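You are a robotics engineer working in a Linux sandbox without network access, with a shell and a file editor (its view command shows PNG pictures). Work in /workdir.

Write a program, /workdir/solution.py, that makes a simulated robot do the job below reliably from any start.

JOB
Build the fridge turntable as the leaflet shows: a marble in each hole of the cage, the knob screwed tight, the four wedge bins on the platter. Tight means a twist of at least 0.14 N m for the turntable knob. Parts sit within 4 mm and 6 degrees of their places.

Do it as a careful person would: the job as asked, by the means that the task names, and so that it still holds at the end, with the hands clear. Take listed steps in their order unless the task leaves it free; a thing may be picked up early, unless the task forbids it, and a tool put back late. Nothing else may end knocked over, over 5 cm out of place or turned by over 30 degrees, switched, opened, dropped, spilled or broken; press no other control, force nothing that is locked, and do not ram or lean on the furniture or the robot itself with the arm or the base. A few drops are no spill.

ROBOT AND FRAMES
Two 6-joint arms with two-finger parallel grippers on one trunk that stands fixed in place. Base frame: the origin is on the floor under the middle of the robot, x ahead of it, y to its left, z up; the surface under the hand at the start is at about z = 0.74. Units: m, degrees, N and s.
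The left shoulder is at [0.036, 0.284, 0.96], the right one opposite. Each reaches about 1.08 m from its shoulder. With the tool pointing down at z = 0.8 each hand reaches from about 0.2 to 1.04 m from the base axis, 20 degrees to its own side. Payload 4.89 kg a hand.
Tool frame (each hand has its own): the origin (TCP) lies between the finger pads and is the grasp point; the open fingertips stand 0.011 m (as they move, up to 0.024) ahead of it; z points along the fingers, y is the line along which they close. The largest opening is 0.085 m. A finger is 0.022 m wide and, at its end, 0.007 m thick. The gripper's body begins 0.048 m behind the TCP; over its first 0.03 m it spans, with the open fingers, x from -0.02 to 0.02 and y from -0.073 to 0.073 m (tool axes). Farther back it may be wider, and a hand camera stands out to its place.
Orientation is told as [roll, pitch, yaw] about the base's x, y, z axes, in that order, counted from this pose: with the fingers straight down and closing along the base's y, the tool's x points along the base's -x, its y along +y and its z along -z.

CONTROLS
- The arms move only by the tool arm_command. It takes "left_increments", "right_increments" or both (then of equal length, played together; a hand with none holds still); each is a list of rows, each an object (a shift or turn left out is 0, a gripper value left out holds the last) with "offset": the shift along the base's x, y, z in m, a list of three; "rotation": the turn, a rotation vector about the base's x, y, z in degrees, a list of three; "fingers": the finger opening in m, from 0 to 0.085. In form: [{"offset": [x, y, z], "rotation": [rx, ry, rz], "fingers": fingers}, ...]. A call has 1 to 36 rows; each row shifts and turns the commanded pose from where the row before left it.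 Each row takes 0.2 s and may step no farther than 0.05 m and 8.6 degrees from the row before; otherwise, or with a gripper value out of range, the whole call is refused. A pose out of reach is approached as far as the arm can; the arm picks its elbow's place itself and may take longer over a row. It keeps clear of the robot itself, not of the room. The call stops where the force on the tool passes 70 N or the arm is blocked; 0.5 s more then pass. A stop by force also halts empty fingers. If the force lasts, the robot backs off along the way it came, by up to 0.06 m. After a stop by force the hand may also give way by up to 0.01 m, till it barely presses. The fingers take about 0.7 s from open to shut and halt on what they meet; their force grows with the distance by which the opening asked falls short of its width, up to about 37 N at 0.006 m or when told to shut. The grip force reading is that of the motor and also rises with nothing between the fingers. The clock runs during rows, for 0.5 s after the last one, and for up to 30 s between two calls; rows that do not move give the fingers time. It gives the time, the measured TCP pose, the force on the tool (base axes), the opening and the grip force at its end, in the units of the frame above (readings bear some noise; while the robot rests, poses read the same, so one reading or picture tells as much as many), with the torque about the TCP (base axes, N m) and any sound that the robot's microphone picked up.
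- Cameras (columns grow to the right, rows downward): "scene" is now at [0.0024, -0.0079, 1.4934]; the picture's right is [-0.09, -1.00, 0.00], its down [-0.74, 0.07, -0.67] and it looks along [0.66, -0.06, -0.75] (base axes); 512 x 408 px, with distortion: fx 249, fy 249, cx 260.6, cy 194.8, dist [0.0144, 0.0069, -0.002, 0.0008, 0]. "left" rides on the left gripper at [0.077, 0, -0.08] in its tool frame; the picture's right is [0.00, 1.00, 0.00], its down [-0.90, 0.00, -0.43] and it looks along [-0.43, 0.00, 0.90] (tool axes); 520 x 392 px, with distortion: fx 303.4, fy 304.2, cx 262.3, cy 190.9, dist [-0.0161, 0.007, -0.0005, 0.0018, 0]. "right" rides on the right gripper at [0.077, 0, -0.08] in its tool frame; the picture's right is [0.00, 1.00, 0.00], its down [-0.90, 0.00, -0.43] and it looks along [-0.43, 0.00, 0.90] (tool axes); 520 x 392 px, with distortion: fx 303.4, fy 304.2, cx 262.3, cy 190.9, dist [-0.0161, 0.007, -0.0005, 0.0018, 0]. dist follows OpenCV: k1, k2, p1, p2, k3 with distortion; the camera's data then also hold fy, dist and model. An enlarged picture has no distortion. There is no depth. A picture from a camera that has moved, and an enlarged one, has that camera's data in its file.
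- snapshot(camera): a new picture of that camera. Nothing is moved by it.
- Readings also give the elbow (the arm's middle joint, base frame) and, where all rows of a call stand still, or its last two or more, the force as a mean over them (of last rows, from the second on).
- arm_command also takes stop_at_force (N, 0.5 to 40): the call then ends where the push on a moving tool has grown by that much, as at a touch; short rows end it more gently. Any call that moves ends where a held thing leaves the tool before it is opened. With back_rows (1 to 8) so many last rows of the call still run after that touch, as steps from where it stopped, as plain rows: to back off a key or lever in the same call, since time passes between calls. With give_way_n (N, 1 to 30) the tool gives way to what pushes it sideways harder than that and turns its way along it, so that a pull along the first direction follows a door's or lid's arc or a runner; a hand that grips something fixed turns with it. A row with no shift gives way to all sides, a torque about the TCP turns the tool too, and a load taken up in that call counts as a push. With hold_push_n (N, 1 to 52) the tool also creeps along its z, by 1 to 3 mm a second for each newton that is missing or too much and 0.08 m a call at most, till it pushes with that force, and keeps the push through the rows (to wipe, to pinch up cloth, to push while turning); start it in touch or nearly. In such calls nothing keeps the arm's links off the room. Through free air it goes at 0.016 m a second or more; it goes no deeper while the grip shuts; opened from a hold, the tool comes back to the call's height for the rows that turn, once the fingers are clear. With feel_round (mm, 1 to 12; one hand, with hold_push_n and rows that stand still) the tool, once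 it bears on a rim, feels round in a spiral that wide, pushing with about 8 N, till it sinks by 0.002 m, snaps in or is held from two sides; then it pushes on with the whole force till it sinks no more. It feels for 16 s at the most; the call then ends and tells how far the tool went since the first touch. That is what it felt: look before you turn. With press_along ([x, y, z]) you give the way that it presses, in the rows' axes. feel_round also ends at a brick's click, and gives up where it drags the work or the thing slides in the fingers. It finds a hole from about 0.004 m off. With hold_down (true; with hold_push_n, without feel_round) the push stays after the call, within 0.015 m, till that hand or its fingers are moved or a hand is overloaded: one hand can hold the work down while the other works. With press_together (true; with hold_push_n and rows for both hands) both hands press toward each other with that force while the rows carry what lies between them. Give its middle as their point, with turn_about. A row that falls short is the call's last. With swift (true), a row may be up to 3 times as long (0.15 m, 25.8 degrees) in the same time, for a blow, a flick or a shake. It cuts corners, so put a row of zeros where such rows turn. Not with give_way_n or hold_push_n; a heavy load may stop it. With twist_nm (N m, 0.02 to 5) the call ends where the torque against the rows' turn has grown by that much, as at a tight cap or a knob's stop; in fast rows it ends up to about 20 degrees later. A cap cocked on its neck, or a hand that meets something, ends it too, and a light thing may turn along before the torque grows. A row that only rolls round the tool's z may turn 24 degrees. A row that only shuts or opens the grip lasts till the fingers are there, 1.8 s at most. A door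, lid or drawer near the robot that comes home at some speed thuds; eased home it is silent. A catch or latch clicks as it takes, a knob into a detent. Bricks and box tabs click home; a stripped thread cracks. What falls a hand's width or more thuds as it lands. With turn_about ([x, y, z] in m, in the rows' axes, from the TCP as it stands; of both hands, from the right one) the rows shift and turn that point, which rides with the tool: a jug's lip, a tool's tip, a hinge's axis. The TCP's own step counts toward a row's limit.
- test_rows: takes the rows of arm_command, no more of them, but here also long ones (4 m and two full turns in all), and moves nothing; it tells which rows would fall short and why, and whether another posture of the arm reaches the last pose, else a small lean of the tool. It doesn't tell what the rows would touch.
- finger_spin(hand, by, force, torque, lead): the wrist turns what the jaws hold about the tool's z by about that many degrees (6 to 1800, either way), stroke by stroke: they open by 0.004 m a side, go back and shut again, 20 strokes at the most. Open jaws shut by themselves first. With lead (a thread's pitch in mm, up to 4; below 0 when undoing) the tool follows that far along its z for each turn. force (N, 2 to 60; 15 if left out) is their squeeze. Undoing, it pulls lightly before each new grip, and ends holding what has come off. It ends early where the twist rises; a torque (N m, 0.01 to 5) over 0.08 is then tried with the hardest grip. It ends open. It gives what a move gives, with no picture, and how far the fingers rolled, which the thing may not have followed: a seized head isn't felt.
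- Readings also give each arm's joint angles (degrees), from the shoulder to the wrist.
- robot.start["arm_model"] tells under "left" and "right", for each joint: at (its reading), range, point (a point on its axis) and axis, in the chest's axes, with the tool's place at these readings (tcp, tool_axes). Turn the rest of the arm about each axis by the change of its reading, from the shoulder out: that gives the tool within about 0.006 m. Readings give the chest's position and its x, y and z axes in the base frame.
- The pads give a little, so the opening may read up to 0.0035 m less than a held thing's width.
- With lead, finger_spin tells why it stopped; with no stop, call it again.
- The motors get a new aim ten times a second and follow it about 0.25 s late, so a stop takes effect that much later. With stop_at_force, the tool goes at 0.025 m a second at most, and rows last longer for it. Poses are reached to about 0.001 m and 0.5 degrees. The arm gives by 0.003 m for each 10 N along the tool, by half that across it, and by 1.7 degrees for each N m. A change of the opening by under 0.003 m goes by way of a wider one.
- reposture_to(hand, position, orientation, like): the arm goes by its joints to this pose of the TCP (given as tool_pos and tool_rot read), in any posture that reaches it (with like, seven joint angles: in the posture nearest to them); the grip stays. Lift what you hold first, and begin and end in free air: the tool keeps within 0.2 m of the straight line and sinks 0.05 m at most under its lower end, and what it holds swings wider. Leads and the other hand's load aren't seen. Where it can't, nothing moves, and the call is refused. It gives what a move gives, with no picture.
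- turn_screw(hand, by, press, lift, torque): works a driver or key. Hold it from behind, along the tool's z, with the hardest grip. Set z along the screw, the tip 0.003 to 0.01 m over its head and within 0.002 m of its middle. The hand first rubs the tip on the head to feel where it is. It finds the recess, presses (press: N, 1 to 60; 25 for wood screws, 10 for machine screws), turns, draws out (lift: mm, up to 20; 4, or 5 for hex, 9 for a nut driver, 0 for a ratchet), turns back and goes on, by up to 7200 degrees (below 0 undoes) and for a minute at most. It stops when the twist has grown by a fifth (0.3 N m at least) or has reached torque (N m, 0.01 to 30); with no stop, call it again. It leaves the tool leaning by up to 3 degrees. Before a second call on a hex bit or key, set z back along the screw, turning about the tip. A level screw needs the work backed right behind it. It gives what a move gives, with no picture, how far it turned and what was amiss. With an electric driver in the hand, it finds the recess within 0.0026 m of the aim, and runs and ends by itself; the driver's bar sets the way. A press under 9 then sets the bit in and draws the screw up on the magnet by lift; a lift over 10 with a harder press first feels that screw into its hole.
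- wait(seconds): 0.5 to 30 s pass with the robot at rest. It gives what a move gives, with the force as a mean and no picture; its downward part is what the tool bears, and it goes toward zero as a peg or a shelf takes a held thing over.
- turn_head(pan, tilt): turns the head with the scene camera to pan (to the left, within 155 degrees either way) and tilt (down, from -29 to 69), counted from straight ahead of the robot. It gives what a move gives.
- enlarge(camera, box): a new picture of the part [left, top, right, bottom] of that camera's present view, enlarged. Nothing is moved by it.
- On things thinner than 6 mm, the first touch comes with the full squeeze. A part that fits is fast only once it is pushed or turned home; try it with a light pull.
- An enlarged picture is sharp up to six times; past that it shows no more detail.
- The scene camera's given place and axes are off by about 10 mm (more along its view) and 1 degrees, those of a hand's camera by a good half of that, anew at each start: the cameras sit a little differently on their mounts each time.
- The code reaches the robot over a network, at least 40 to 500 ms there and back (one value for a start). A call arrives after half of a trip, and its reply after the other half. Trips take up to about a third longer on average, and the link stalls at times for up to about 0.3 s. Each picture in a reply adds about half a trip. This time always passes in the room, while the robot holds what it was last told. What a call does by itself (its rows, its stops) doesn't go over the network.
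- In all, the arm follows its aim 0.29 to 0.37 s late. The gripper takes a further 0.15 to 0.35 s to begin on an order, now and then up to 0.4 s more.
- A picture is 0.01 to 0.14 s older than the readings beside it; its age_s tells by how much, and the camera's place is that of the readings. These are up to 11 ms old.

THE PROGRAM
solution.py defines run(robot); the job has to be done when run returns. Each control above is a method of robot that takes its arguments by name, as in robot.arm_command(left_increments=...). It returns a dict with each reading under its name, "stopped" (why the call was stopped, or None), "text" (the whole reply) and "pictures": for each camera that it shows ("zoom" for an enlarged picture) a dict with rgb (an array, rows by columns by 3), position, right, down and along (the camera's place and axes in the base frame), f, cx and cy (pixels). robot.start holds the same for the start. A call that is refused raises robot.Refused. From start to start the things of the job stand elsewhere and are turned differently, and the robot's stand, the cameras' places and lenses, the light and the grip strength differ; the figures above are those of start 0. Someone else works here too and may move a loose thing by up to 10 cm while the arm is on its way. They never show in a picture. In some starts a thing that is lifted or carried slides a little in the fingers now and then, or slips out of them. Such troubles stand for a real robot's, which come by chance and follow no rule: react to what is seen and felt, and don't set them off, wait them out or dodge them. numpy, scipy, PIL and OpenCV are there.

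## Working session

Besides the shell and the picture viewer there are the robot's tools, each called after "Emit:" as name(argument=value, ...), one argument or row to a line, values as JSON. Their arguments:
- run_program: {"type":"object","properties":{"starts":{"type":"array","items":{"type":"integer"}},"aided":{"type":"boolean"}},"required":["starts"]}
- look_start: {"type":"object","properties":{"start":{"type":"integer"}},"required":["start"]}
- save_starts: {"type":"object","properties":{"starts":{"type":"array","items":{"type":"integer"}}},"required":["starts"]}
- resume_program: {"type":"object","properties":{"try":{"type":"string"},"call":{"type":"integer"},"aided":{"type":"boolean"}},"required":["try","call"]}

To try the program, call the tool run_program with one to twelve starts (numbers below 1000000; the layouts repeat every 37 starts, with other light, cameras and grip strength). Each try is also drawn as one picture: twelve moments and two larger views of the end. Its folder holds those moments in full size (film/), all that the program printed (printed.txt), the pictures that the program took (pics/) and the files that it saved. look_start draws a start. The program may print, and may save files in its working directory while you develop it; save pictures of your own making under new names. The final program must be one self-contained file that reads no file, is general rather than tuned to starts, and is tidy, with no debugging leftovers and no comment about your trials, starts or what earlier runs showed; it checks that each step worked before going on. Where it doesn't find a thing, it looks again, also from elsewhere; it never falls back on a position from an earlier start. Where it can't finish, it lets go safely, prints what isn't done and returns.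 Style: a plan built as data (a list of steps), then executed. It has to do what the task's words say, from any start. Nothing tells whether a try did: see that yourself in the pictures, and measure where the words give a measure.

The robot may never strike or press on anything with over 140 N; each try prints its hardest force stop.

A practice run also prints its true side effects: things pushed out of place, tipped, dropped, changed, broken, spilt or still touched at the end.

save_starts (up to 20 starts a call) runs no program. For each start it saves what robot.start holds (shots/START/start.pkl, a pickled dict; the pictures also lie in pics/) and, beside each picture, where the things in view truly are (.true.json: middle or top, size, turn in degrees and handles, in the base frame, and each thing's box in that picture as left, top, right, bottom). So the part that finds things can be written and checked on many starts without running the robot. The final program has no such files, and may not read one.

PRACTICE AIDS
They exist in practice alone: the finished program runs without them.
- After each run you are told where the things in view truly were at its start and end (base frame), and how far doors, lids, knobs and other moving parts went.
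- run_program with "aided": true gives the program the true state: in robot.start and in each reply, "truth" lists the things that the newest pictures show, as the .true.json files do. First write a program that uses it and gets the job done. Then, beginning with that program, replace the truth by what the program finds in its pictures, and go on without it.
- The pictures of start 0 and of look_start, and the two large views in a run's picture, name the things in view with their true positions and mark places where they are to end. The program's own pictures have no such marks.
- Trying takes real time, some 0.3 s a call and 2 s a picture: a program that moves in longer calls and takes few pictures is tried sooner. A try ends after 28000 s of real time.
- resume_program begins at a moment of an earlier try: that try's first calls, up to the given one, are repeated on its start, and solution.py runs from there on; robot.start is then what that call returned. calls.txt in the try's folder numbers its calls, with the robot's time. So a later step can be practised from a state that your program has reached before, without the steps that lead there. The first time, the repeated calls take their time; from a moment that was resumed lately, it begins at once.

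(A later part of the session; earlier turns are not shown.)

View /workdir/view/a.png

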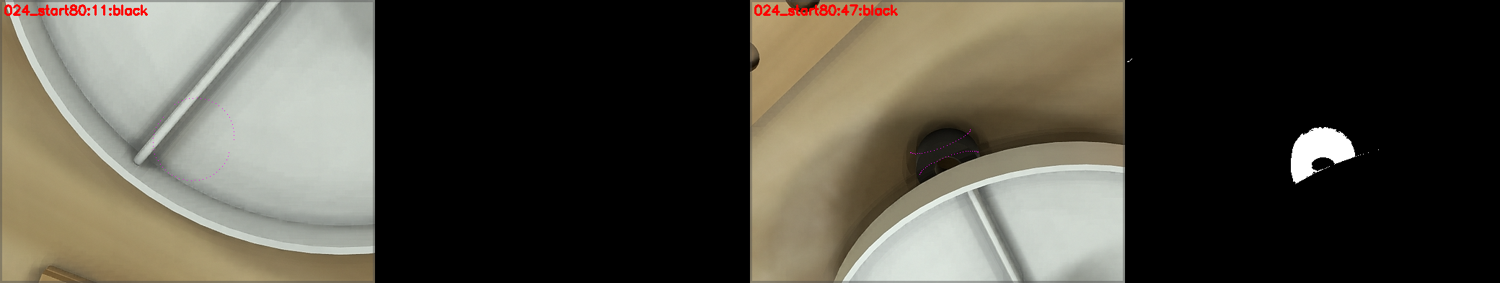

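```bash
cd /workdir && cat build.sh && wc -l src/*.py && cat src/10_head.py src/20_kinds.py
```

```text
#!/bin/sh
# ./build.sh [dev]
cd /workdir; if [ "$1" = dev ]; then cat src/*.py dev/debug.py $2 > solution.py; else cat src/*.py > solution.py; fi; python3 -c "exec(open('solution.py').read())" && wc -l solution.py; date
   83 src/10_head.py
  184 src/20_kinds.py
  198 src/30_arm.py
  340 src/40_vision.py
  380 src/50_bench.py
  563 src/60_job.py
   66 src/90_plan.py
 1814 total
"""Builds the marble turntable: cage, eight marbles, platter, spacer, knob, four wedge bins.

The head camera finds the parts roughly. The hand cameras, calibrated on the cage, measure them on
the table and again in the fingers. Every step is checked by sight and touch and redone if it failed.
Lengths are in metres, angles in degrees, poses are 4 x 4 matrices in the base frame.
"""
import itertools
from contextlib import suppress
from dataclasses import dataclass
from functools import cached_property, lru_cache

import cv2
import numpy as np
from scipy import ndimage
from scipy.optimize import least_squares, minimize
from scipy.spatial import ConvexHull
from scipy.spatial.transform import Rotation


class Setback(Exception):
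    """An attempt went wrong in a way that another attempt may mend."""


# ---------------------------------------------------------------------------------- geometry

def shift(x=0.0, y=0.0, z=0.0):
    pose = np.eye(4)
    pose[:3, 3] = x, y, z
    return pose


def turn(x=0.0, y=0.0, z=0.0):
    pose = np.eye(4)
    pose[:3, :3] = cv2.Rodrigues(np.radians([float(x), float(y), float(z)]))[0]
    return pose


def apply(pose, points):
    return np.asarray(points) @ pose[:3, :3].T + pose[:3, 3]


def unit(v):
    return v / np.maximum(np.linalg.norm(v, axis=-1, keepdims=True), 1e-12)


def wrap(angle, period=360.0):
    return (angle + period / 2) % period - period / 2


def bearing(v):
    return np.degrees(np.arctan2(v[1], v[0]))


def apart(a, b):
    """Level distance between two points."""
    return float(np.hypot(a[0] - b[0], a[1] - b[1]))


def swing(a, b):
    """The shortest rotation vector that takes direction a to direction b."""
    axis = np.cross(a, b)
    return unit(axis) * np.degrees(np.arctan2(np.linalg.norm(axis), np.dot(a, b)))


def tilt_of(pose):
    return float(np.degrees(np.arccos(np.clip(pose[2, 2], -1, 1))))


def arc(radius, z=0.0, count=48, start=0.0, end=360.0):
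    angles = np.radians(np.linspace(start, end, count + 1))
    return np.c_[radius * np.cos(angles), radius * np.sin(angles), np.full(count + 1, z)]


UP = np.array([0.0, 0.0, 1.0])
FINGERS_DOWN = np.diag([-1.0, 1.0, -1.0, 1.0])
inverse = np.linalg.inv


def attitude(yaw, pitch=0.0):
    """A tool orientation: pitched about its closing axis, then turned about the vertical."""
    return turn(z=yaw) @ turn(y=pitch) @ FINGERS_DOWN


# ---------------------------------------------------------------------------------- the parts
# A part's frame lies on its underside, on the turntable's axis; a marble's in its middle.

MARBLE_RADIUS = 0.010
HOLES = arc(0.058, count=8)[:8]
POST_TOP = 0.103
THREAD, THREAD_PITCH_MM = 0.010, 1.5
BIN_RADIUS, BIN_INSET, BIN_WALL, BIN_HEIGHT = 0.105, 0.00375, 0.003, 0.0545
SEAT = {"cage": 0.010, "marble": 0.020, "platter": 0.030, "spacer": 0.080, "knob": 0.093, "bin": 0.034}
# The side from which an edge shows, as outward and upward parts.
TOP, NEAR_SIDE, FAR_SIDE, ANY_SIDE = (0, 1), (1, 0), (-1, 0.15), (0, 0)


def edge(curve, facing=TOP):
    """Rows of point, direction and the side from which it shows, along a counterclockwise curve."""
    along = unit(np.diff(curve, axis=0))
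    normal = facing[0] * np.cross(along, UP) + facing[1] * UP
    return np.stack([(curve[1:] + curve[:-1]) / 2, along, normal], axis=1)


def ring(radius, z, count=48, facing=TOP, centre=(0.0, 0.0, 0.0)):
    return edge(arc(radius / np.cos(np.pi / count), z, count) + centre, facing)


def lobes(z):
    """The outline of the knob's head."""
    return arc(0.01755 + 0.0005 * np.cos(np.linspace(0, 24 * np.pi, 97)), z, 96)


def border(corners, count):
    sides = [np.linspace(a, b, count, endpoint=False) for a, b in zip(corners, np.roll(corners, -1, axis=0))]
    return np.vstack(sides + [corners[0]])


def wedge(inset, radius, corner, z):
    """A bin's outline: a quarter disc with its point cut off."""
    start = np.degrees(np.arcsin(inset / radius))
    bow = arc(radius, z, 30, start, 90 - start)
    a, b = (inset, corner, z), (corner, inset, z)
    return np.vstack([bow, np.linspace(bow[-1], a, 17)[1:], np.linspace(a, b, 7)[1:],
                      np.linspace(b, bow[0], 17)[1:]])


def oblong(depth, width):
    return np.array([(1, -1, 0), (1, 1, 0), (-1, 1, 0), (-1, -1, 0)]) * (depth / 2, width / 2, 0)


def prism(outline, top):
    return np.vstack([outline, outline * (1, 1, 0) + top * UP])


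def drum(radius, top, bottom=0.0):
    return prism(arc(radius, bottom, 20)[:-1], top)


@dataclass(eq=False)
class Kind:
    colour: str
    footprint: np.ndarray
    levels: tuple           # heights at which it fills its footprint
    solids: list            # corner points of convex pieces
    edges: list = ()
    period: float = 0.0     # the turn after which it looks the same; 0 if it is round
    width: float = 0.0      # between the pads when it is held
    count: int = 1
    likeness: float = 0.5   # how well a patch of its colour must match its footprint
    tips_to: float = 90.0   # the steepest tilt in which it is looked for after a fall

    @cached_property
    def planes(self):
        return [np.unique(ConvexHull(solid).equations.round(6), axis=0) for solid in self.solids]

    @cached_property
    def corners(self):
        return np.vstack(self.solids)

    @cached_property
    def bulk(self):
        """Points all through its main piece."""
        return np.vstack([self.middle + share * (self.solids[0] - self.middle) for share in (0.3, 0.55, 0.8)])

    @cached_property
    def edge_rows(self):
        return np.vstack(self.edges)

    @cached_property
    def middle(self):
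        return (self.solids[0].min(axis=0) + self.solids[0].max(axis=0)) / 2

    @cached_property
    def size(self):
        return float(np.linalg.norm(self.solids[0] - self.middle, axis=1).max())


BIN_OUTLINE = wedge(BIN_INSET, BIN_RADIUS, 0.0247, 0.0)
BIN_UPRIGHTS = np.array([(BIN_OUTLINE[corner] + z * UP, UP, edge(BIN_OUTLINE, NEAR_SIDE)[corner - back, 2])
                         for corner in (0, 30, 46, 52) for back in (0, 1) for z in np.linspace(0.006, 0.049, 6)])
BIN_FLIP = shift(z=BIN_HEIGHT) @ turn(z=90) @ turn(x=180)
RIBS = [edge(apply(turn(z=yaw), np.linspace((0.022, y, 0.012), (0.102, y, 0.012), 15)))
        for yaw in (0, 90, 180, 270) for y in (-0.0015, 0.0015)]
PLATTER_WALLS = [prism(np.vstack([arc(0.107, 0, 1, a, a + 15), arc(0.112, 0, 1, a, a + 15)]), 0.020)
                 for a in range(0, 360, 15)] + [prism(oblong(0.214, 0.003), 0.012), prism(oblong(0.003, 0.214), 0.012)]
KINDS = {
    "leaflet": Kind("grey", oblong(0.193, 0.42), (0.0,),
                    [np.vstack([oblong(0.193, 0.42), oblong(0.004, 0.42) + 0.265 * UP])], period=180, likeness=0.25),
    "board": Kind("brown", oblong(0.084, 0.156), (0.009,), [prism(oblong(0.084, 0.156), 0.009)],
                  [edge(border(oblong(0.084, 0.156) + 0.009 * UP, 20))]
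                  + [ring(0.007, 0.009, 12, centre=(x, y, 0))
                     for x in (-0.02, 0.02) for y in (-0.054, -0.018, 0.018, 0.054)], period=180, likeness=0.45),
    "base": Kind("grey", arc(0.085), (0.002, 0.014), [drum(0.086, 0.014), drum(0.008, POST_TOP)],
                 [ring(0.0848, 0.014, 80), ring(0.0808, 0.014, 80)], likeness=0.42),
    "cage": Kind("orange", arc(0.076), (0.0, 0.007), [drum(0.077, 0.007), drum(0.017, 0.018)],
                 [ring(0.076, 0.007, 64), ring(0.017, 0.018, 32)]
                 + [ring(0.0111, 0.007, 20, centre=hole) for hole in HOLES],
                 period=45, width=0.034, likeness=0.25),
    "marble": Kind("blue", arc(MARBLE_RADIUS), (0.006, 0.014), [drum(0.010, 0.010, -0.010)],
                   [ring(0.0099, 0.0, 60)], width=0.020, count=8, likeness=0.38, tips_to=0),
    "platter": Kind("grey", arc(0.110), (0.003, 0.020), [drum(0.111, 0.020), drum(0.016, 0.050)],
                    [ring(0.110, 0.020, 90), ring(0.107, 0.020, 90), ring(0.107, 0.004, 24, FAR_SIDE),
                     ring(0.016, 0.050, 40), ring(0.007, 0.050, 16)] + RIBS, period=90, width=0.031, likeness=0.4),
    "hollow platter": Kind("grey", arc(0.110), (), [drum(0.111, 0.003), drum(0.016, 0.050)] + PLATTER_WALLS),
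    "spacer": Kind("black", arc(0.014), (0.001, 0.012), [drum(0.014, 0.012)],
                   [ring(0.014, 0.0118, 60, FAR_SIDE), ring(0.014, 0.0002, 60, NEAR_SIDE)], width=0.028),
    "knob": Kind("teal", arc(0.018), (0.015, 0.029), [drum(0.018, 0.030, 0.015), drum(0.011, 0.015)],
                 [edge(lobes(0.029), FAR_SIDE), edge(lobes(0.0155), NEAR_SIDE)], period=30, width=0.036,
                 likeness=0.42, tips_to=180),
    "bin": Kind("green", BIN_OUTLINE, (0.003, BIN_HEIGHT), [prism(BIN_OUTLINE[::2], BIN_HEIGHT)],
                [edge(BIN_OUTLINE + BIN_HEIGHT * UP, ANY_SIDE), edge(BIN_OUTLINE, NEAR_SIDE), BIN_UPRIGHTS,
                 edge(wedge(BIN_INSET + BIN_WALL, BIN_RADIUS - BIN_WALL, 0.0285, BIN_HEIGHT))],
                period=360, width=0.004, count=4),
}


@dataclass(eq=False)
class Thing:
    kind: str
    pose: np.ndarray
    fitted: bool = False    # it is part of the turntable by now
    fallen: bool = False    # it does not stand upright on the table

    @property
    def origin(self):
        return self.pose[:3, 3]

    @property
    def middle(self):
        return apply(self.pose, KINDS[self.kind].middle)

    @property
    def body(self):
        return apply(self.pose, np.vstack([KINDS[self.kind].corners, KINDS[self.kind].bulk]))

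    def edges_seen(self, eye, screens=()):
        """Its edge rows that the other things leave in sight."""
        rows = KINDS[self.kind].edge_rows
        if self.kind == "marble":
            rows = apply(turn(*swing(UP, unit(apply(inverse(self.pose), eye)))), rows)
        screens = [other for other in screens if other.distance(self.middle) > 0]
        return rows[~hidden(eye, apply(self.pose, rows[:, 0]), screens)]

    def distance(self, points):
        """From each point to this thing; below 0 inside it."""
        local = apply(inverse(self.pose), points)
        return np.min([(local @ planes[:, :3].T + planes[:, 3]).max(axis=-1)
                       for planes in KINDS[self.kind].planes], axis=0)


def clearance(points, things, enough=0.03):
    """The least distance from the points to the things, up to `enough`."""
    least = enough
    for thing in things:
        corners = apply(thing.pose, KINDS[thing.kind].corners)
        near = ((points > corners.min(axis=0) - enough) & (points < corners.max(axis=0) + enough)).all(axis=1)
        if near.any():
            least = min(least, thing.distance(points[near]).min())
    return least


def hidden(eye, points, things):
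    """For each point, whether one of the things stands between it and the eye."""
    rays = points[:, None] + np.geomspace(0.003, 0.4, 50)[:, None] * unit(eye - points)[:, None]
    return np.any([np.zeros(len(points))] + [thing.distance(rays).min(axis=1) < 0 for thing in things], axis=0)
```

```bash
cd /workdir && cat src/30_arm.py
```

```text
# ---------------------------------------------------------------------------------- the hands

NOMINAL_TABLE = 0.74
WIDE_OPEN = 0.085
PAD_HALF_WIDTH = 0.011


def fingertip(opening):
    """How far the fingertips stand ahead of the TCP."""
    return 0.0243 - 0.057 + np.sqrt(0.057 ** 2 - (opening / 2 - 0.005) ** 2)


def hand_boxes(opening):
    """The hand as boxes (x, y and z ranges in the tool frame), the fingers' first."""
    half, tip = opening / 2, fingertip(opening)
    finger = [(PAD_HALF_WIDTH, (half, half + 0.007), (tip - 0.006, tip)),
              (PAD_HALF_WIDTH, (half, half + 0.014), (tip - 0.040, tip - 0.006)),
              (0.015, (half, half + 0.030), (tip - 0.062, tip - 0.040)),
              (0.020, (0.0, 0.050 + 0.55 * half), (-0.055, tip - 0.062)),
              (0.020, (0.0, 0.064 + 0.22 * half), (-0.085, -0.055))]
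    boxes = [((-x, x), tuple(sorted((side * y[0], side * y[1]))), z)
             for x, y, z in finger for side in (-1, 1)]
    return boxes + [((-0.04, 0.04), (-0.04, 0.04), (-0.30, -0.085)),
                    ((0.04, 0.105), (-0.025, 0.025), (-0.125, -0.07)),
                    ((-0.056, -0.03), (-0.02, 0.02), (-0.122, -0.08))]


@lru_cache(maxsize=None)
def hand_points(opening):
    """Points on the hand's surface, densest at the fingertips."""
    points = []
    for box in hand_boxes(opening):
        spacing = 0.006 if box[2][1] > 0 else 0.012 if box[2][1] > -0.06 else 0.022
        grid = np.array(list(itertools.product(
            *(np.linspace(a, b, int(np.ceil((b - a) / spacing)) + 1) for a, b in box))))
        points.append(grid[np.isclose(grid[:, :, None], np.array(box)).any(axis=(1, 2))])
    return np.vstack(points)


class Arm:
    """One arm: what it can reach, its moves and what it holds."""

    def __init__(self, robot, name):
        self.robot, self.name = robot, name
        self.reading = robot.start
        self.aim = self.pose
        self.load = None
        self.focus = None       # where the part was that it last went for or held
        self.mount_error = None
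        model = robot.start["arm_model"][name]
        chest = np.array(robot.start["chest position"])
        point, axis = np.array(model["point"]) + chest, np.array(model["axis"])
        tcp = np.array(model["tcp"]) + chest
        self.root = point[0]
        self.side = np.sign(self.root[1])
        self.sideways = (point[5] - point[0]) @ axis[1]
        self.wrist_link = np.linalg.norm(np.cross(point[6] - point[5], axis[6]))
        self.tool_length = abs((tcp - point[5]) @ axis[6])
        self.stretch = sum(np.linalg.norm(np.cross(point[b] - point[a], axis[1]))
                           for a, b in ((1, 3), (3, 4)))
        self.camera = inverse(self.pose) @ camera_pose(robot.start["pictures"][name])
        self.home = shift(0.44, 0.58 * self.side, 1.08) @ attitude(20 * self.side)

    @property
    def pose(self):
        pose = shift(*self.reading[self.name + "_tool_pos"])
        angles = self.reading[self.name + "_tool_rot"]
        pose[:3, :3] = Rotation.from_euler("xyz", angles, degrees=True).as_matrix()
        return pose @ FINGERS_DOWN

    @property
    def opening(self):
        return float(np.clip(round(self.reading[self.name + "_width"], 3), 0.0, WIDE_OPEN))

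    @property
    def held(self):
        """The load where it is now; `load` itself is told in the tool frame."""
        return Thing(self.load.kind, self.pose @ self.load.pose)

    def heading(self, point):
        """The bearing of the arm's plane when the wrist stands over this point."""
        distance = max(apart(point, self.root), 0.2)
        return bearing(point[:2] - self.root[:2]) - np.degrees(np.arcsin(self.sideways / distance))

    def posture(self, pose):
        """At this tool pose: the distance from shoulder to wrist, the last joint's angle, the wrist's joints."""
        along, ahead = pose[:3, 2], -pose[:3, 0]
        wrist = pose[:3, 3] - self.tool_length * along
        normal = turn(z=self.heading(wrist))[:3, 1]
        link = unit(np.cross(along, normal))
        bend = wrist - self.wrist_link * link
        span = np.linalg.norm(np.cross(bend - self.root, normal))
        roll = np.degrees(np.arctan2(np.cross(ahead, link) @ along, link @ ahead))
        return span, roll, np.vstack([bend - np.outer((1, 0.5, 0), self.sideways * normal), wrist])

    def reaches(self, pose, things=(), spare=1.0):
        """Whether it can take this pose with its wrist well clear of the table and the things."""
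        span, roll, joints = self.posture(pose)
        return (0.2 < span < self.stretch - 0.008 - 0.010 * spare and abs(roll) < 164 - 6 * spare
                and joints[:, 2].min() > NOMINAL_TABLE + 0.095 + 0.01 * spare
                and clearance(joints[:3], things, 0.1) > 0.08 + 0.005 * spare)

    def line(self, start, goal):
        """A straight path as a function of 0..1 that keeps the wrist in range, and its whole turn."""
        ends = []
        for pose in (start, goal):
            lean = swing(-UP, pose[:3, 2])
            yaw = bearing(-(turn(*-lean) @ pose)[:3, 0])
            near = self.heading(pose[:3, 3]) + self.posture(pose)[1]
            ends.append(np.r_[pose[:3, 3], lean, near + wrap(yaw - near)])

        def at(share):
            v = ends[0] + share * (ends[1] - ends[0])
            return shift(*v[:3]) @ turn(*v[3:6]) @ attitude(v[6])

        change = ends[1] - ends[0]
        return at, np.linalg.norm(change[3:6]) + abs(change[6])

    def stations(self, start, goal):
        """Poses close together along a straight path."""
        at, angle = self.line(start, goal)
        count = int(max(np.linalg.norm((goal - start)[:3, 3]) / 0.012, angle / 8)) + 2
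        return map(at, np.linspace(0, 1, count))

    def command(self, rows, **options):
        self.reading = self.robot.arm_command(**{self.name + "_increments": rows}, **options)
        return self.reading["stopped"]

    def move(self, *goals, step=0.04, touch=None, fingers=None):
        """Goes through the goals on straight lines. Tells whether a push of `touch` N ended it."""
        poses = [self.aim]
        for goal in goals:
            at, angle = self.line(poses[-1], goal)
            need = max(np.linalg.norm(goal[:3, 3] - poses[-1][:3, 3]) / step, angle / 8.0)
            if need > 1e-3:
                count = int(np.ceil(need))
                pace = np.ones(count) if touch else np.r_[0.4, np.ones(count), 0.5, 0.15]
                poses += [at(share) for share in np.cumsum(pace) / pace.sum()]
        options = {"stop_at_force": touch} if touch else {}
        for first in range(0, len(poses) - 1, 36):
            part = poses[first:first + 37]
            rows = [{"offset": (b[:3, 3] - a[:3, 3]).tolist(),
                     "rotation": Rotation.from_matrix(b[:3, :3] @ a[:3, :3].T).as_rotvec(True).tolist()}
                    for a, b in zip(part, part[1:])]
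            if fingers is not None and abs(fingers - self.opening) > 0.003:
                rows[0]["fingers"] = fingers
            stopped = self.command(rows, **options)
            error = self.pose - part[-1]
            off = max(np.linalg.norm(error[:3, 3]), 0.12 * np.abs(error[:3, :3]).max())
            self.aim = self.pose if stopped or off > 0.0016 else part[-1]
            self.check_load()
            if touch and stopped:
                return True
            if stopped or off > 0.01:
                raise Setback(f"the {self.name} arm did not get there: {stopped or 'it fell short'}")
        return False

    def settle(self, goal, tolerance=0.0006):
        """Goes to a pose nearby and trims off what the joints' play leaves."""
        self.move(goal, step=0.015)
        for _ in range(4):
            error = goal[:3, 3] - self.pose[:3, 3]
            if np.linalg.norm(error[:2]) < tolerance:
                break
            self.move(shift(*0.7 * error) @ self.aim)

    def rise(self, height, step=0.015):
        self.move(shift(z=height) @ self.aim, step=step)

    def lower(self, depth, step=0.0015, touch=4.0, up=UP):
        """Goes down by `depth` at most. Tells whether it came to bear on something."""
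        return self.move(shift(*-depth * up) @ self.aim, step=step, touch=touch)

    def feel_round(self):
        """Presses down lightly and feels round for the hole."""
        self.command([{}] * 3, hold_push_n=5, feel_round=3, press_along=[0, 0, -1])
        self.aim = self.pose
        self.check_load()
        self.rise(0.002)

    def grip(self, opening):
        self.load = None
        self.command([{"fingers": float(opening)}])

    def rest(self, seconds=0.5):
        self.reading = self.robot.wait(seconds=seconds)
        self.check_load()

    def check_load(self):
        if not self.load:
            return
        name, self.focus = self.load.kind, self.held.middle
        if self.opening < KINDS[name].width * 0.4:
            self.load = None
            self.rise(0.07)
            raise Setback(f"the {name} slipped out of the {self.name} hand")
```

```bash
cd /workdir && cat src/40_vision.py
```

```text
# ---------------------------------------------------------------------------------- seeing

MAP_CELL = 0.002
MAP_CORNER = np.array([0.2, -0.9])
MAP_SIZE = (550, 900)
FINEST_PIXEL = 0.00027


def camera_pose(picture):
    pose = shift(*picture["position"])
    u, _, v = np.linalg.svd(np.array([picture["right"], picture["down"], picture["along"]]).T)
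    pose[:3, :3] = u @ v
    return pose


def nudge(six):
    return shift(*six[:3]) @ turn(*six[3:6])


class View:
    """A picture, freed of distortion, with its camera. Colours are told against the table's."""

    def __init__(self, picture, mount_error=None, table_tone=None):
        self.lens = np.array([[picture["f"], 0, picture["cx"]],
                              [0, picture.get("fy", picture["f"]), picture["cy"]], [0, 0, 1.0]])
        self.rgb = np.ascontiguousarray(picture["rgb"]).astype(np.float32)
        self.size = self.rgb.shape[1::-1]
        if np.any(picture.get("dist", 0)):
            maps = cv2.initUndistortRectifyMap(self.lens, np.array(picture["dist"], float), None,
                                               self.lens, self.size, cv2.CV_32FC1)
            self.rgb = cv2.remap(self.rgb, *maps, cv2.INTER_LINEAR, borderMode=cv2.BORDER_REPLICATE)
        self.told_pose = camera_pose(picture)
        self.pose = self.told_pose if mount_error is None else self.told_pose @ nudge(mount_error)
        self.table_tone = table_tone
        self.clear = np.zeros(self.rgb.shape[:2], np.uint8)
        self.clear[3:-3, 3:-3] = 1

    @property
    def eye(self):
        return self.pose[:3, 3]

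    def project(self, points):
        local = (points - self.eye) @ self.pose[:3, :3] @ self.lens.T
        return local[..., :2] / np.maximum(local[..., 2:], 0.005)

    def cast(self, pixels, z):
        rays = np.c_[pixels, np.ones(len(pixels))] @ inverse(self.lens).T @ self.pose[:3, :3].T
        return self.eye + rays * (z - self.eye[2]) / rays[:, 2:]

    def hide(self, corners):
        """Marks what lies behind this convex body as not seen."""
        cv2.fillConvexPoly(self.clear, cv2.convexHull(self.project(corners).round().astype(np.int32)), 0)

    @staticmethod
    def sample(image, pixels):
        """The image at an array (rows by columns by 2) of pixels; 0 outside."""
        return cv2.remap(image.astype(np.float32, copy=False), pixels.astype(np.float32), None, cv2.INTER_LINEAR)

    def sees(self, points):
        return self.sample(self.clear, self.project(points)[None])[0] > 0.99

    def from_above(self, image, z):
        """The image laid on the level plane at height z, in the map's cells (rows are y)."""
        plane = np.array([[MAP_CELL, 0, 0], [0, MAP_CELL, 0], np.r_[MAP_CORNER, z] - self.eye]).T
        to_pixels = self.lens @ self.pose[:3, :3].T @ plane
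        laid = cv2.warpPerspective(image.astype(np.float32), to_pixels, MAP_SIZE,
                                   flags=cv2.INTER_LINEAR | cv2.WARP_INVERSE_MAP)
        rows, columns = np.ogrid[:MAP_SIZE[1], :MAP_SIZE[0]]
        laid[to_pixels[2, 0] * columns + to_pixels[2, 1] * rows + to_pixels[2, 2] <= 0] = 0
        return laid

    @cached_property
    def tone(self):
        """Logarithms of red to green, blue to green and brightness."""
        rgb = cv2.GaussianBlur(self.rgb, (0, 0), 0.7) + 8
        return np.log(np.dstack([rgb[..., 0] / rgb[..., 1], rgb[..., 2] / rgb[..., 1], rgb.mean(axis=2)]))

    @cached_property
    def colours(self):
        red, blue, light = np.moveaxis(self.tone - self.table_tone, 2, 0)
        most_red = red + 0.18 * (self.rgb[..., 0] > 247)  # red is the first to clip in a bright picture
        return {"table": (red < 0.07) & (most_red > -0.07) & (np.abs(blue) < 0.09) & (light > -0.6),
                "brown": (red - blue > 0.085) & (red < 0.24),
                "orange": (most_red > 0.24) & (blue < -0.12),
                "grey": (blue - red > 0.18) & (blue > 0.11) & (most_red > -0.28) & (light > -1.1),
                "black": (light < 0.85 * (blue - red - 1)) & (red > -0.28) & (red < 0.1) & (blue > -0.02)
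                & (blue < 0.45),
                "blue": (blue > 0.42) & (blue > -0.55 * red) & (red < -0.2),
                "teal": (red < -0.62) & (blue > 0.15) & (blue < -0.5 * red),
                "green": (most_red < -0.24) & (red > -0.8) & (blue < 0.19),
                "cool": most_red < -0.26}

    def colour_share(self, thing):
        """How much of a thing's body shows in the thing's colour."""
        kind = KINDS[thing.kind]
        return self.sample(self.colours[kind.colour], self.project(apply(thing.pose, kind.bulk))[None]).mean()

    def silhouette(self, things, margin=0.0):
        """The pixels that these things cover."""
        mask = np.zeros_like(self.clear)
        for thing in things:
            for solid in KINDS[thing.kind].solids:
                pixels = self.project(apply(thing.pose, solid + margin * unit(solid - solid.mean(axis=0))))
                cv2.fillConvexPoly(mask, cv2.convexHull((8 * pixels).round().astype(np.int32)), 1, shift=3)
        return mask

    def traces(self, name, known):
        """1 where a kind's colour shows and no known thing accounts for it, below 0 where it does not show."""
        colour = KINDS[name].colour
        shown = self.colours[colour]
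        if name == "knob":  # its gloss makes it paler or greener in places
            others = self.silhouette([thing for thing in known if thing.kind in ("bin", "marble")], 0.005)
            shown = ndimage.binary_propagation(shown, mask=self.colours["cool"] & (others == 0))
        alike = [thing for thing in known if KINDS[thing.kind].colour == colour or thing.kind == "leaflet"]
        return np.where(ndimage.binary_fill_holes(shown), 1.0 - self.silhouette(alike, 0.003),
                        0.6 * self.silhouette(known) - 1).astype(np.float32) * self.clear

    @cached_property
    def slopes(self):
        smooth = cv2.GaussianBlur(self.rgb, (0, 0), 0.9)
        return [cv2.Sobel(smooth, cv2.CV_32F, *order) / 8 for order in ((1, 0), (0, 1))]

    @cached_property
    def grain(self):
        """Each pixel's edge direction as a doubled angle; its length nears 1 on a clear edge."""
        gx, gy = self.slopes
        xx, yy, xy = (gx * gx).sum(axis=2), (gy * gy).sum(axis=2), (gx * gy).sum(axis=2)
        return np.dstack([xx - yy, 2 * xy]) / (xx + yy + 50)[..., None]


@lru_cache(maxsize=None)
def stencil(name, yaw):
    """Weights that reward a part's colour just inside its footprint and punish it just outside."""
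    kind = KINDS[name]
    band = 3 if kind.size < 0.03 else 5
    outline = apply(turn(z=yaw), kind.footprint - kind.middle)[:, :2] / MAP_CELL
    half = int(np.abs(outline).max()) + band + 2
    cells = np.dstack(np.mgrid[-half:half + 1, -half:half + 1][::-1])
    planes = ConvexHull(outline).equations
    outside = (cells @ planes[:, :2].T + planes[:, 2]).max(axis=2)
    inner, outer = (outside <= 0) & (outside > -band), (outside > 1) & (outside < band + 1)
    return (inner / inner.sum() - outer / outer.sum()).astype(np.float32) / 2


def spot(views, name, floor, within=1.0):
    """Finds things of one kind that stand at the height `floor`, by colour and footprint; best first."""
    kind = KINDS[name]
    votes, voters = 0.0, 0.0
    for view in views:
        heights = [floor + level for level in kind.levels]
        filled = np.min([view.from_above(view.colours[kind.colour], z) for z in heights], axis=0)
        seen = np.min([view.from_above(view.clear, z) for z in heights], axis=0) * within
        votes, voters = votes + (2 * filled - 1) * seen, voters + seen
    evidence = (votes / np.maximum(voters, 1)).astype(np.float32)
    x, y, width, height = cv2.boundingRect((evidence > 0).astype(np.uint8))
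    if not width:
        return []
    left, top = max(x - 12, 0), max(y - 12, 0)
    evidence = evidence[top:y + height + 12, left:x + width + 12]
    yaws = {"bin": range(0, 360, 8), "board": range(0, 180, 5), "leaflet": range(-30, 31, 2)}.get(name, [0])
    scores = np.array([cv2.filter2D(evidence, -1, stencil(name, yaw), borderType=cv2.BORDER_CONSTANT)
                       for yaw in yaws])
    best = scores.max(axis=0)
    things = []
    while best.max() > kind.likeness and len(things) < 30:
        row, column = np.unravel_index(best.argmax(), best.shape)
        middle = MAP_CORNER + MAP_CELL * np.array([left + column, top + row])
        pose = (shift(*middle, floor - kind.corners[:, 2].min()) @ turn(z=yaws[scores[:, row, column].argmax()])
                @ shift(*-kind.middle[:2]))
        things.append(Thing(name, pose))
        cv2.circle(best, (int(column), int(row)), int(1.15 * kind.size / MAP_CELL), -1.0, -1)
    return things


def patches(views, name, known, floor, within):
    """The middles of the patches of a kind's colour that the known things do not account for."""
    kind = KINDS[name]
    height = floor + np.ptp(kind.solids[0][:, 2])
    laid = np.max([view.from_above(view.traces(name, known), height) for view in views], axis=0)
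    solid = ndimage.binary_opening((laid > 0.5) & within, iterations=int(kind.size / 0.02) + 1)
    _, _, stats, middles = cv2.connectedComponentsWithStats(solid.astype(np.uint8))
    shares = stats[:, cv2.CC_STAT_AREA] * MAP_CELL ** 2 / ConvexHull(kind.footprint[:, :2]).volume
    return [np.r_[MAP_CORNER + MAP_CELL * middle, height] for middle in middles[(shares > 0.2) & (shares < 5)]]


def fit_silhouette(views, name, known, point):
    """The pose of a part that lies anyhow near a point, and the share of it that the views bear out."""
    kind = KINDS[name]
    traces = [view.traces(name, known) for view in views]

    def masks(pose):
        return [view.silhouette([Thing(name, pose @ shift(*-kind.middle))]) for view in views]

    def score(pose):
        return sum(cv2.mean(trace, mask)[0] * cv2.countNonZero(mask) for trace, mask in zip(traces, masks(pose)))

    def climb(pose, stride, effort):
        def moved(six):
            return pose @ nudge(six * np.repeat((kind.size, min(kind.tips_to, 90)), 3))

        options = {"initial_simplex": stride * np.eye(7, 6, -1), "maxfev": effort, "xatol": 0.002, "fatol": 5}
        return moved(minimize(lambda six: -score(moved(six)), np.zeros(6), method="Nelder-Mead", options=options).x)

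    grid = point + (kind.size + 0.05) * np.mgrid[-1:1:41j, -1:1:41j, -0.3:1:27j].reshape(3, 41, -1).T
    votes = sum(view.sample(trace, view.project(grid)) for view, trace in zip(views, traces))
    middle = shift(*grid[votes > votes.max() - 0.5].mean(axis=0))
    poses = [middle @ turn(*vector) for vector in Rotation.create_group("I").as_rotvec(True)]
    poses = [pose for pose in poses if tilt_of(pose) <= kind.tips_to]
    for stride, effort, kept in ((0.3, 60, 12), (0.2, 200, 4), (0.1, 300, 2), (0.05, 300, 1)):
        poses = sorted((climb(pose, stride, effort) for pose in poses),
                       key=lambda pose: (tilt_of(pose) > kind.tips_to + 10, -score(pose)))[:kept]
    share = np.mean([cv2.mean(trace.clip(0), mask)[0] for trace, mask in zip(traces, masks(poses[0]))])
    return poses[0] @ shift(*-kind.middle), share


def shown_edges(view, rows, pose):
    """The edge points that face the camera, each with a second point a little along the edge."""
    points, along, facing = np.moveaxis(rows, 1, 0)
    eye = apply(inverse(pose), view.eye)
    shown = (unit(eye - points) * facing).sum(axis=1) >= 0.08 * facing.any(axis=1)
    return points[shown], points[shown] + 1e-4 * along[shown]


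def drawn_edges(view, poses, edges):
    """The edge points' pixels and normals in the picture, for one pose or an array of them."""
    here, there = (view.project(points @ np.swapaxes(poses[..., :3, :3], -1, -2) + poses[..., None, :3, 3])
                   for points in edges)
    return here, unit(there - here)[..., ::-1] * (1, -1)


def match_edges(view, rows, pose, reach):
    """Pairs model points with picture edges up to `reach` pixels off. Also gives the share paired."""
    edges = shown_edges(view, rows, pose)
    pixels, normals = drawn_edges(view, pose, edges)
    offsets = np.arange(-reach - 0.1, reach + 0.15, 0.1)
    pixels = pixels[:, None] + offsets[:, None] * normals[:, None]
    gx, gy = (view.sample(slope, pixels) for slope in view.slopes)
    strength = np.linalg.norm(gx * normals[:, None, :1] + gy * normals[:, None, 1:], axis=2)
    strength = ndimage.gaussian_filter1d(strength, 5, axis=1, mode="nearest")
    peak = strength.argmax(axis=1)
    seen = view.sample(view.clear, pixels).min(axis=1) > 0.99
    good = seen & (peak > 0) & (peak < len(offsets) - 1) & (strength.max(axis=1) > 3.5)
    return edges[0][good], pixels[good, peak[good]], normals[good], good.sum() / max(seen.sum(), 15)


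def edge_misses(view, pose, match):
    points, pixels, normals, _ = match
    return ((view.project(apply(pose, points)) - pixels) * normals).sum(axis=1)


def fit(view, thing, spans, frame=None, rows=None):
    """Fits a thing's edges, or the given edge rows, to a picture. Gives its pose and the share found.

    `spans` tells how far it may lie from its pose so far: three shifts and three turns along the
    axes of `frame` (the base's axes at the thing's middle if left out).
    """
    guess, spans = thing.pose, np.array(spans, float)
    free = np.flatnonzero(spans)
    frame = shift(*thing.middle) if frame is None else frame
    rows = thing.edges_seen(view.eye) if rows is None else rows
    if len(shown_edges(view, rows, guess)[0]) < 12:
        return guess, 0.0
    in_frame = inverse(frame) @ guess

    def poses(shares):
        six = np.zeros((len(shares), 6))
        six[:, free] = shares * spans[free]
        moves = np.tile(np.eye(4), (len(six), 1, 1))
        moves[:, :3, :3] = Rotation.from_rotvec(six[:, 3:], degrees=True).as_matrix()
        moves[:, :3, 3] = six[:, :3]
        return frame @ moves @ in_frame

    def lattice(counts, blur):
        axes = [np.arange(-n, n + 1) * blur / r for n, r in zip(counts, reach)]
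        return np.array(list(itertools.product(*axes)))

    def polish(shares):
        for window in (3.0, 2.0, 2.0):
            match = match_edges(view, rows, poses(shares[None])[0], window)
            shares = least_squares(lambda s: np.r_[edge_misses(view, poses(s[None])[0], match), 0.5 * s],
                                   shares, loss="soft_l1", f_scale=0.5).x
        pose = poses(shares[None])[0]
        return pose, match_edges(view, rows, pose, 1.5)[3]

    edges = shown_edges(view, rows, guess)
    pixels, normals = drawn_edges(view, guess, edges)
    moved = drawn_edges(view, poses(0.1 * np.eye(len(free))), edges)[0] - pixels
    reach = 10 * np.abs((moved * normals).sum(axis=2)).max(axis=1) + 1e-6
    blur = 1.5
    while np.prod(2 * np.round(reach / blur) + 1) > 2500:
        blur *= 1.15
    tried = lattice(np.round(reach / blur), blur)
    while True:
        pixels, normals = drawn_edges(view, poses(tried), edges)
        grain = view.sample(cv2.GaussianBlur(view.grain * view.clear[..., None], (0, 0), 0.6 * blur), pixels)
        nx, ny = np.moveaxis(normals, 2, 0)
        scores = (grain[..., 0] * (nx * nx - ny * ny) + grain[..., 1] * 2 * nx * ny).sum(axis=1)
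        best = tried[np.argsort(-scores)[:8]]
        edges = shown_edges(view, rows, poses(best[:1])[0])
        if blur < 1.2:
            break
        blur *= 0.6
        tried = (best[:, None] + lattice((reach > blur).astype(int), blur)).reshape(-1, len(free))
    return max(polish(np.zeros(len(free))), polish(best[0]), key=lambda result: result[1])


def opening_score(views, pose):
    """Tells a bin's open side from its bottom: above 0 if its inner rim shows where this pose has it."""
    thing = Thing("bin", pose)
    poses = {view: fit(view, thing, (0.003, 0.003, 0.003, 4, 4, 4))[0]
             for view in views if unit(view.eye - thing.middle) @ pose[:3, 2] > 0.3}
    return sum(match_edges(view, KINDS["bin"].edges[-1], exact, 1.2)[3] - 0.5 for view, exact in poses.items())


def solve_mount(views, poses):
    """A camera's mounting error, from its views of the cage and the pose that each view suggests.

    Gives the error, the cage's true pose and the least share of its edges that a view bears out.
    """
    first = poses[0]
    yaw = bearing(first[:3, 0])
    poses = [pose @ turn(z=45 * round((yaw - bearing(pose[:3, 0])) / 45)) for pose in poses]

    def place(x):
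        for view in views:
            view.pose = view.told_pose @ nudge(x)
        return shift(*x[6:9]) @ turn(z=x[9])

    def misses(x):
        cage = place(x)
        return np.concatenate([edge_misses(view, cage, match) for view, match in zip(views, matches)])

    x = np.r_[np.zeros(6), first[:3, 3], yaw]
    for _ in range(3):
        matches = [match_edges(view, KINDS["cage"].edge_rows, pose, 2.0) for view, pose in zip(views, poses)]
        x = least_squares(misses, x, loss="soft_l1", f_scale=0.5, x_scale="jac").x
        poses = [place(x)] * len(views)
    return x[:6], poses[0], min(match[3] for match in matches)
```

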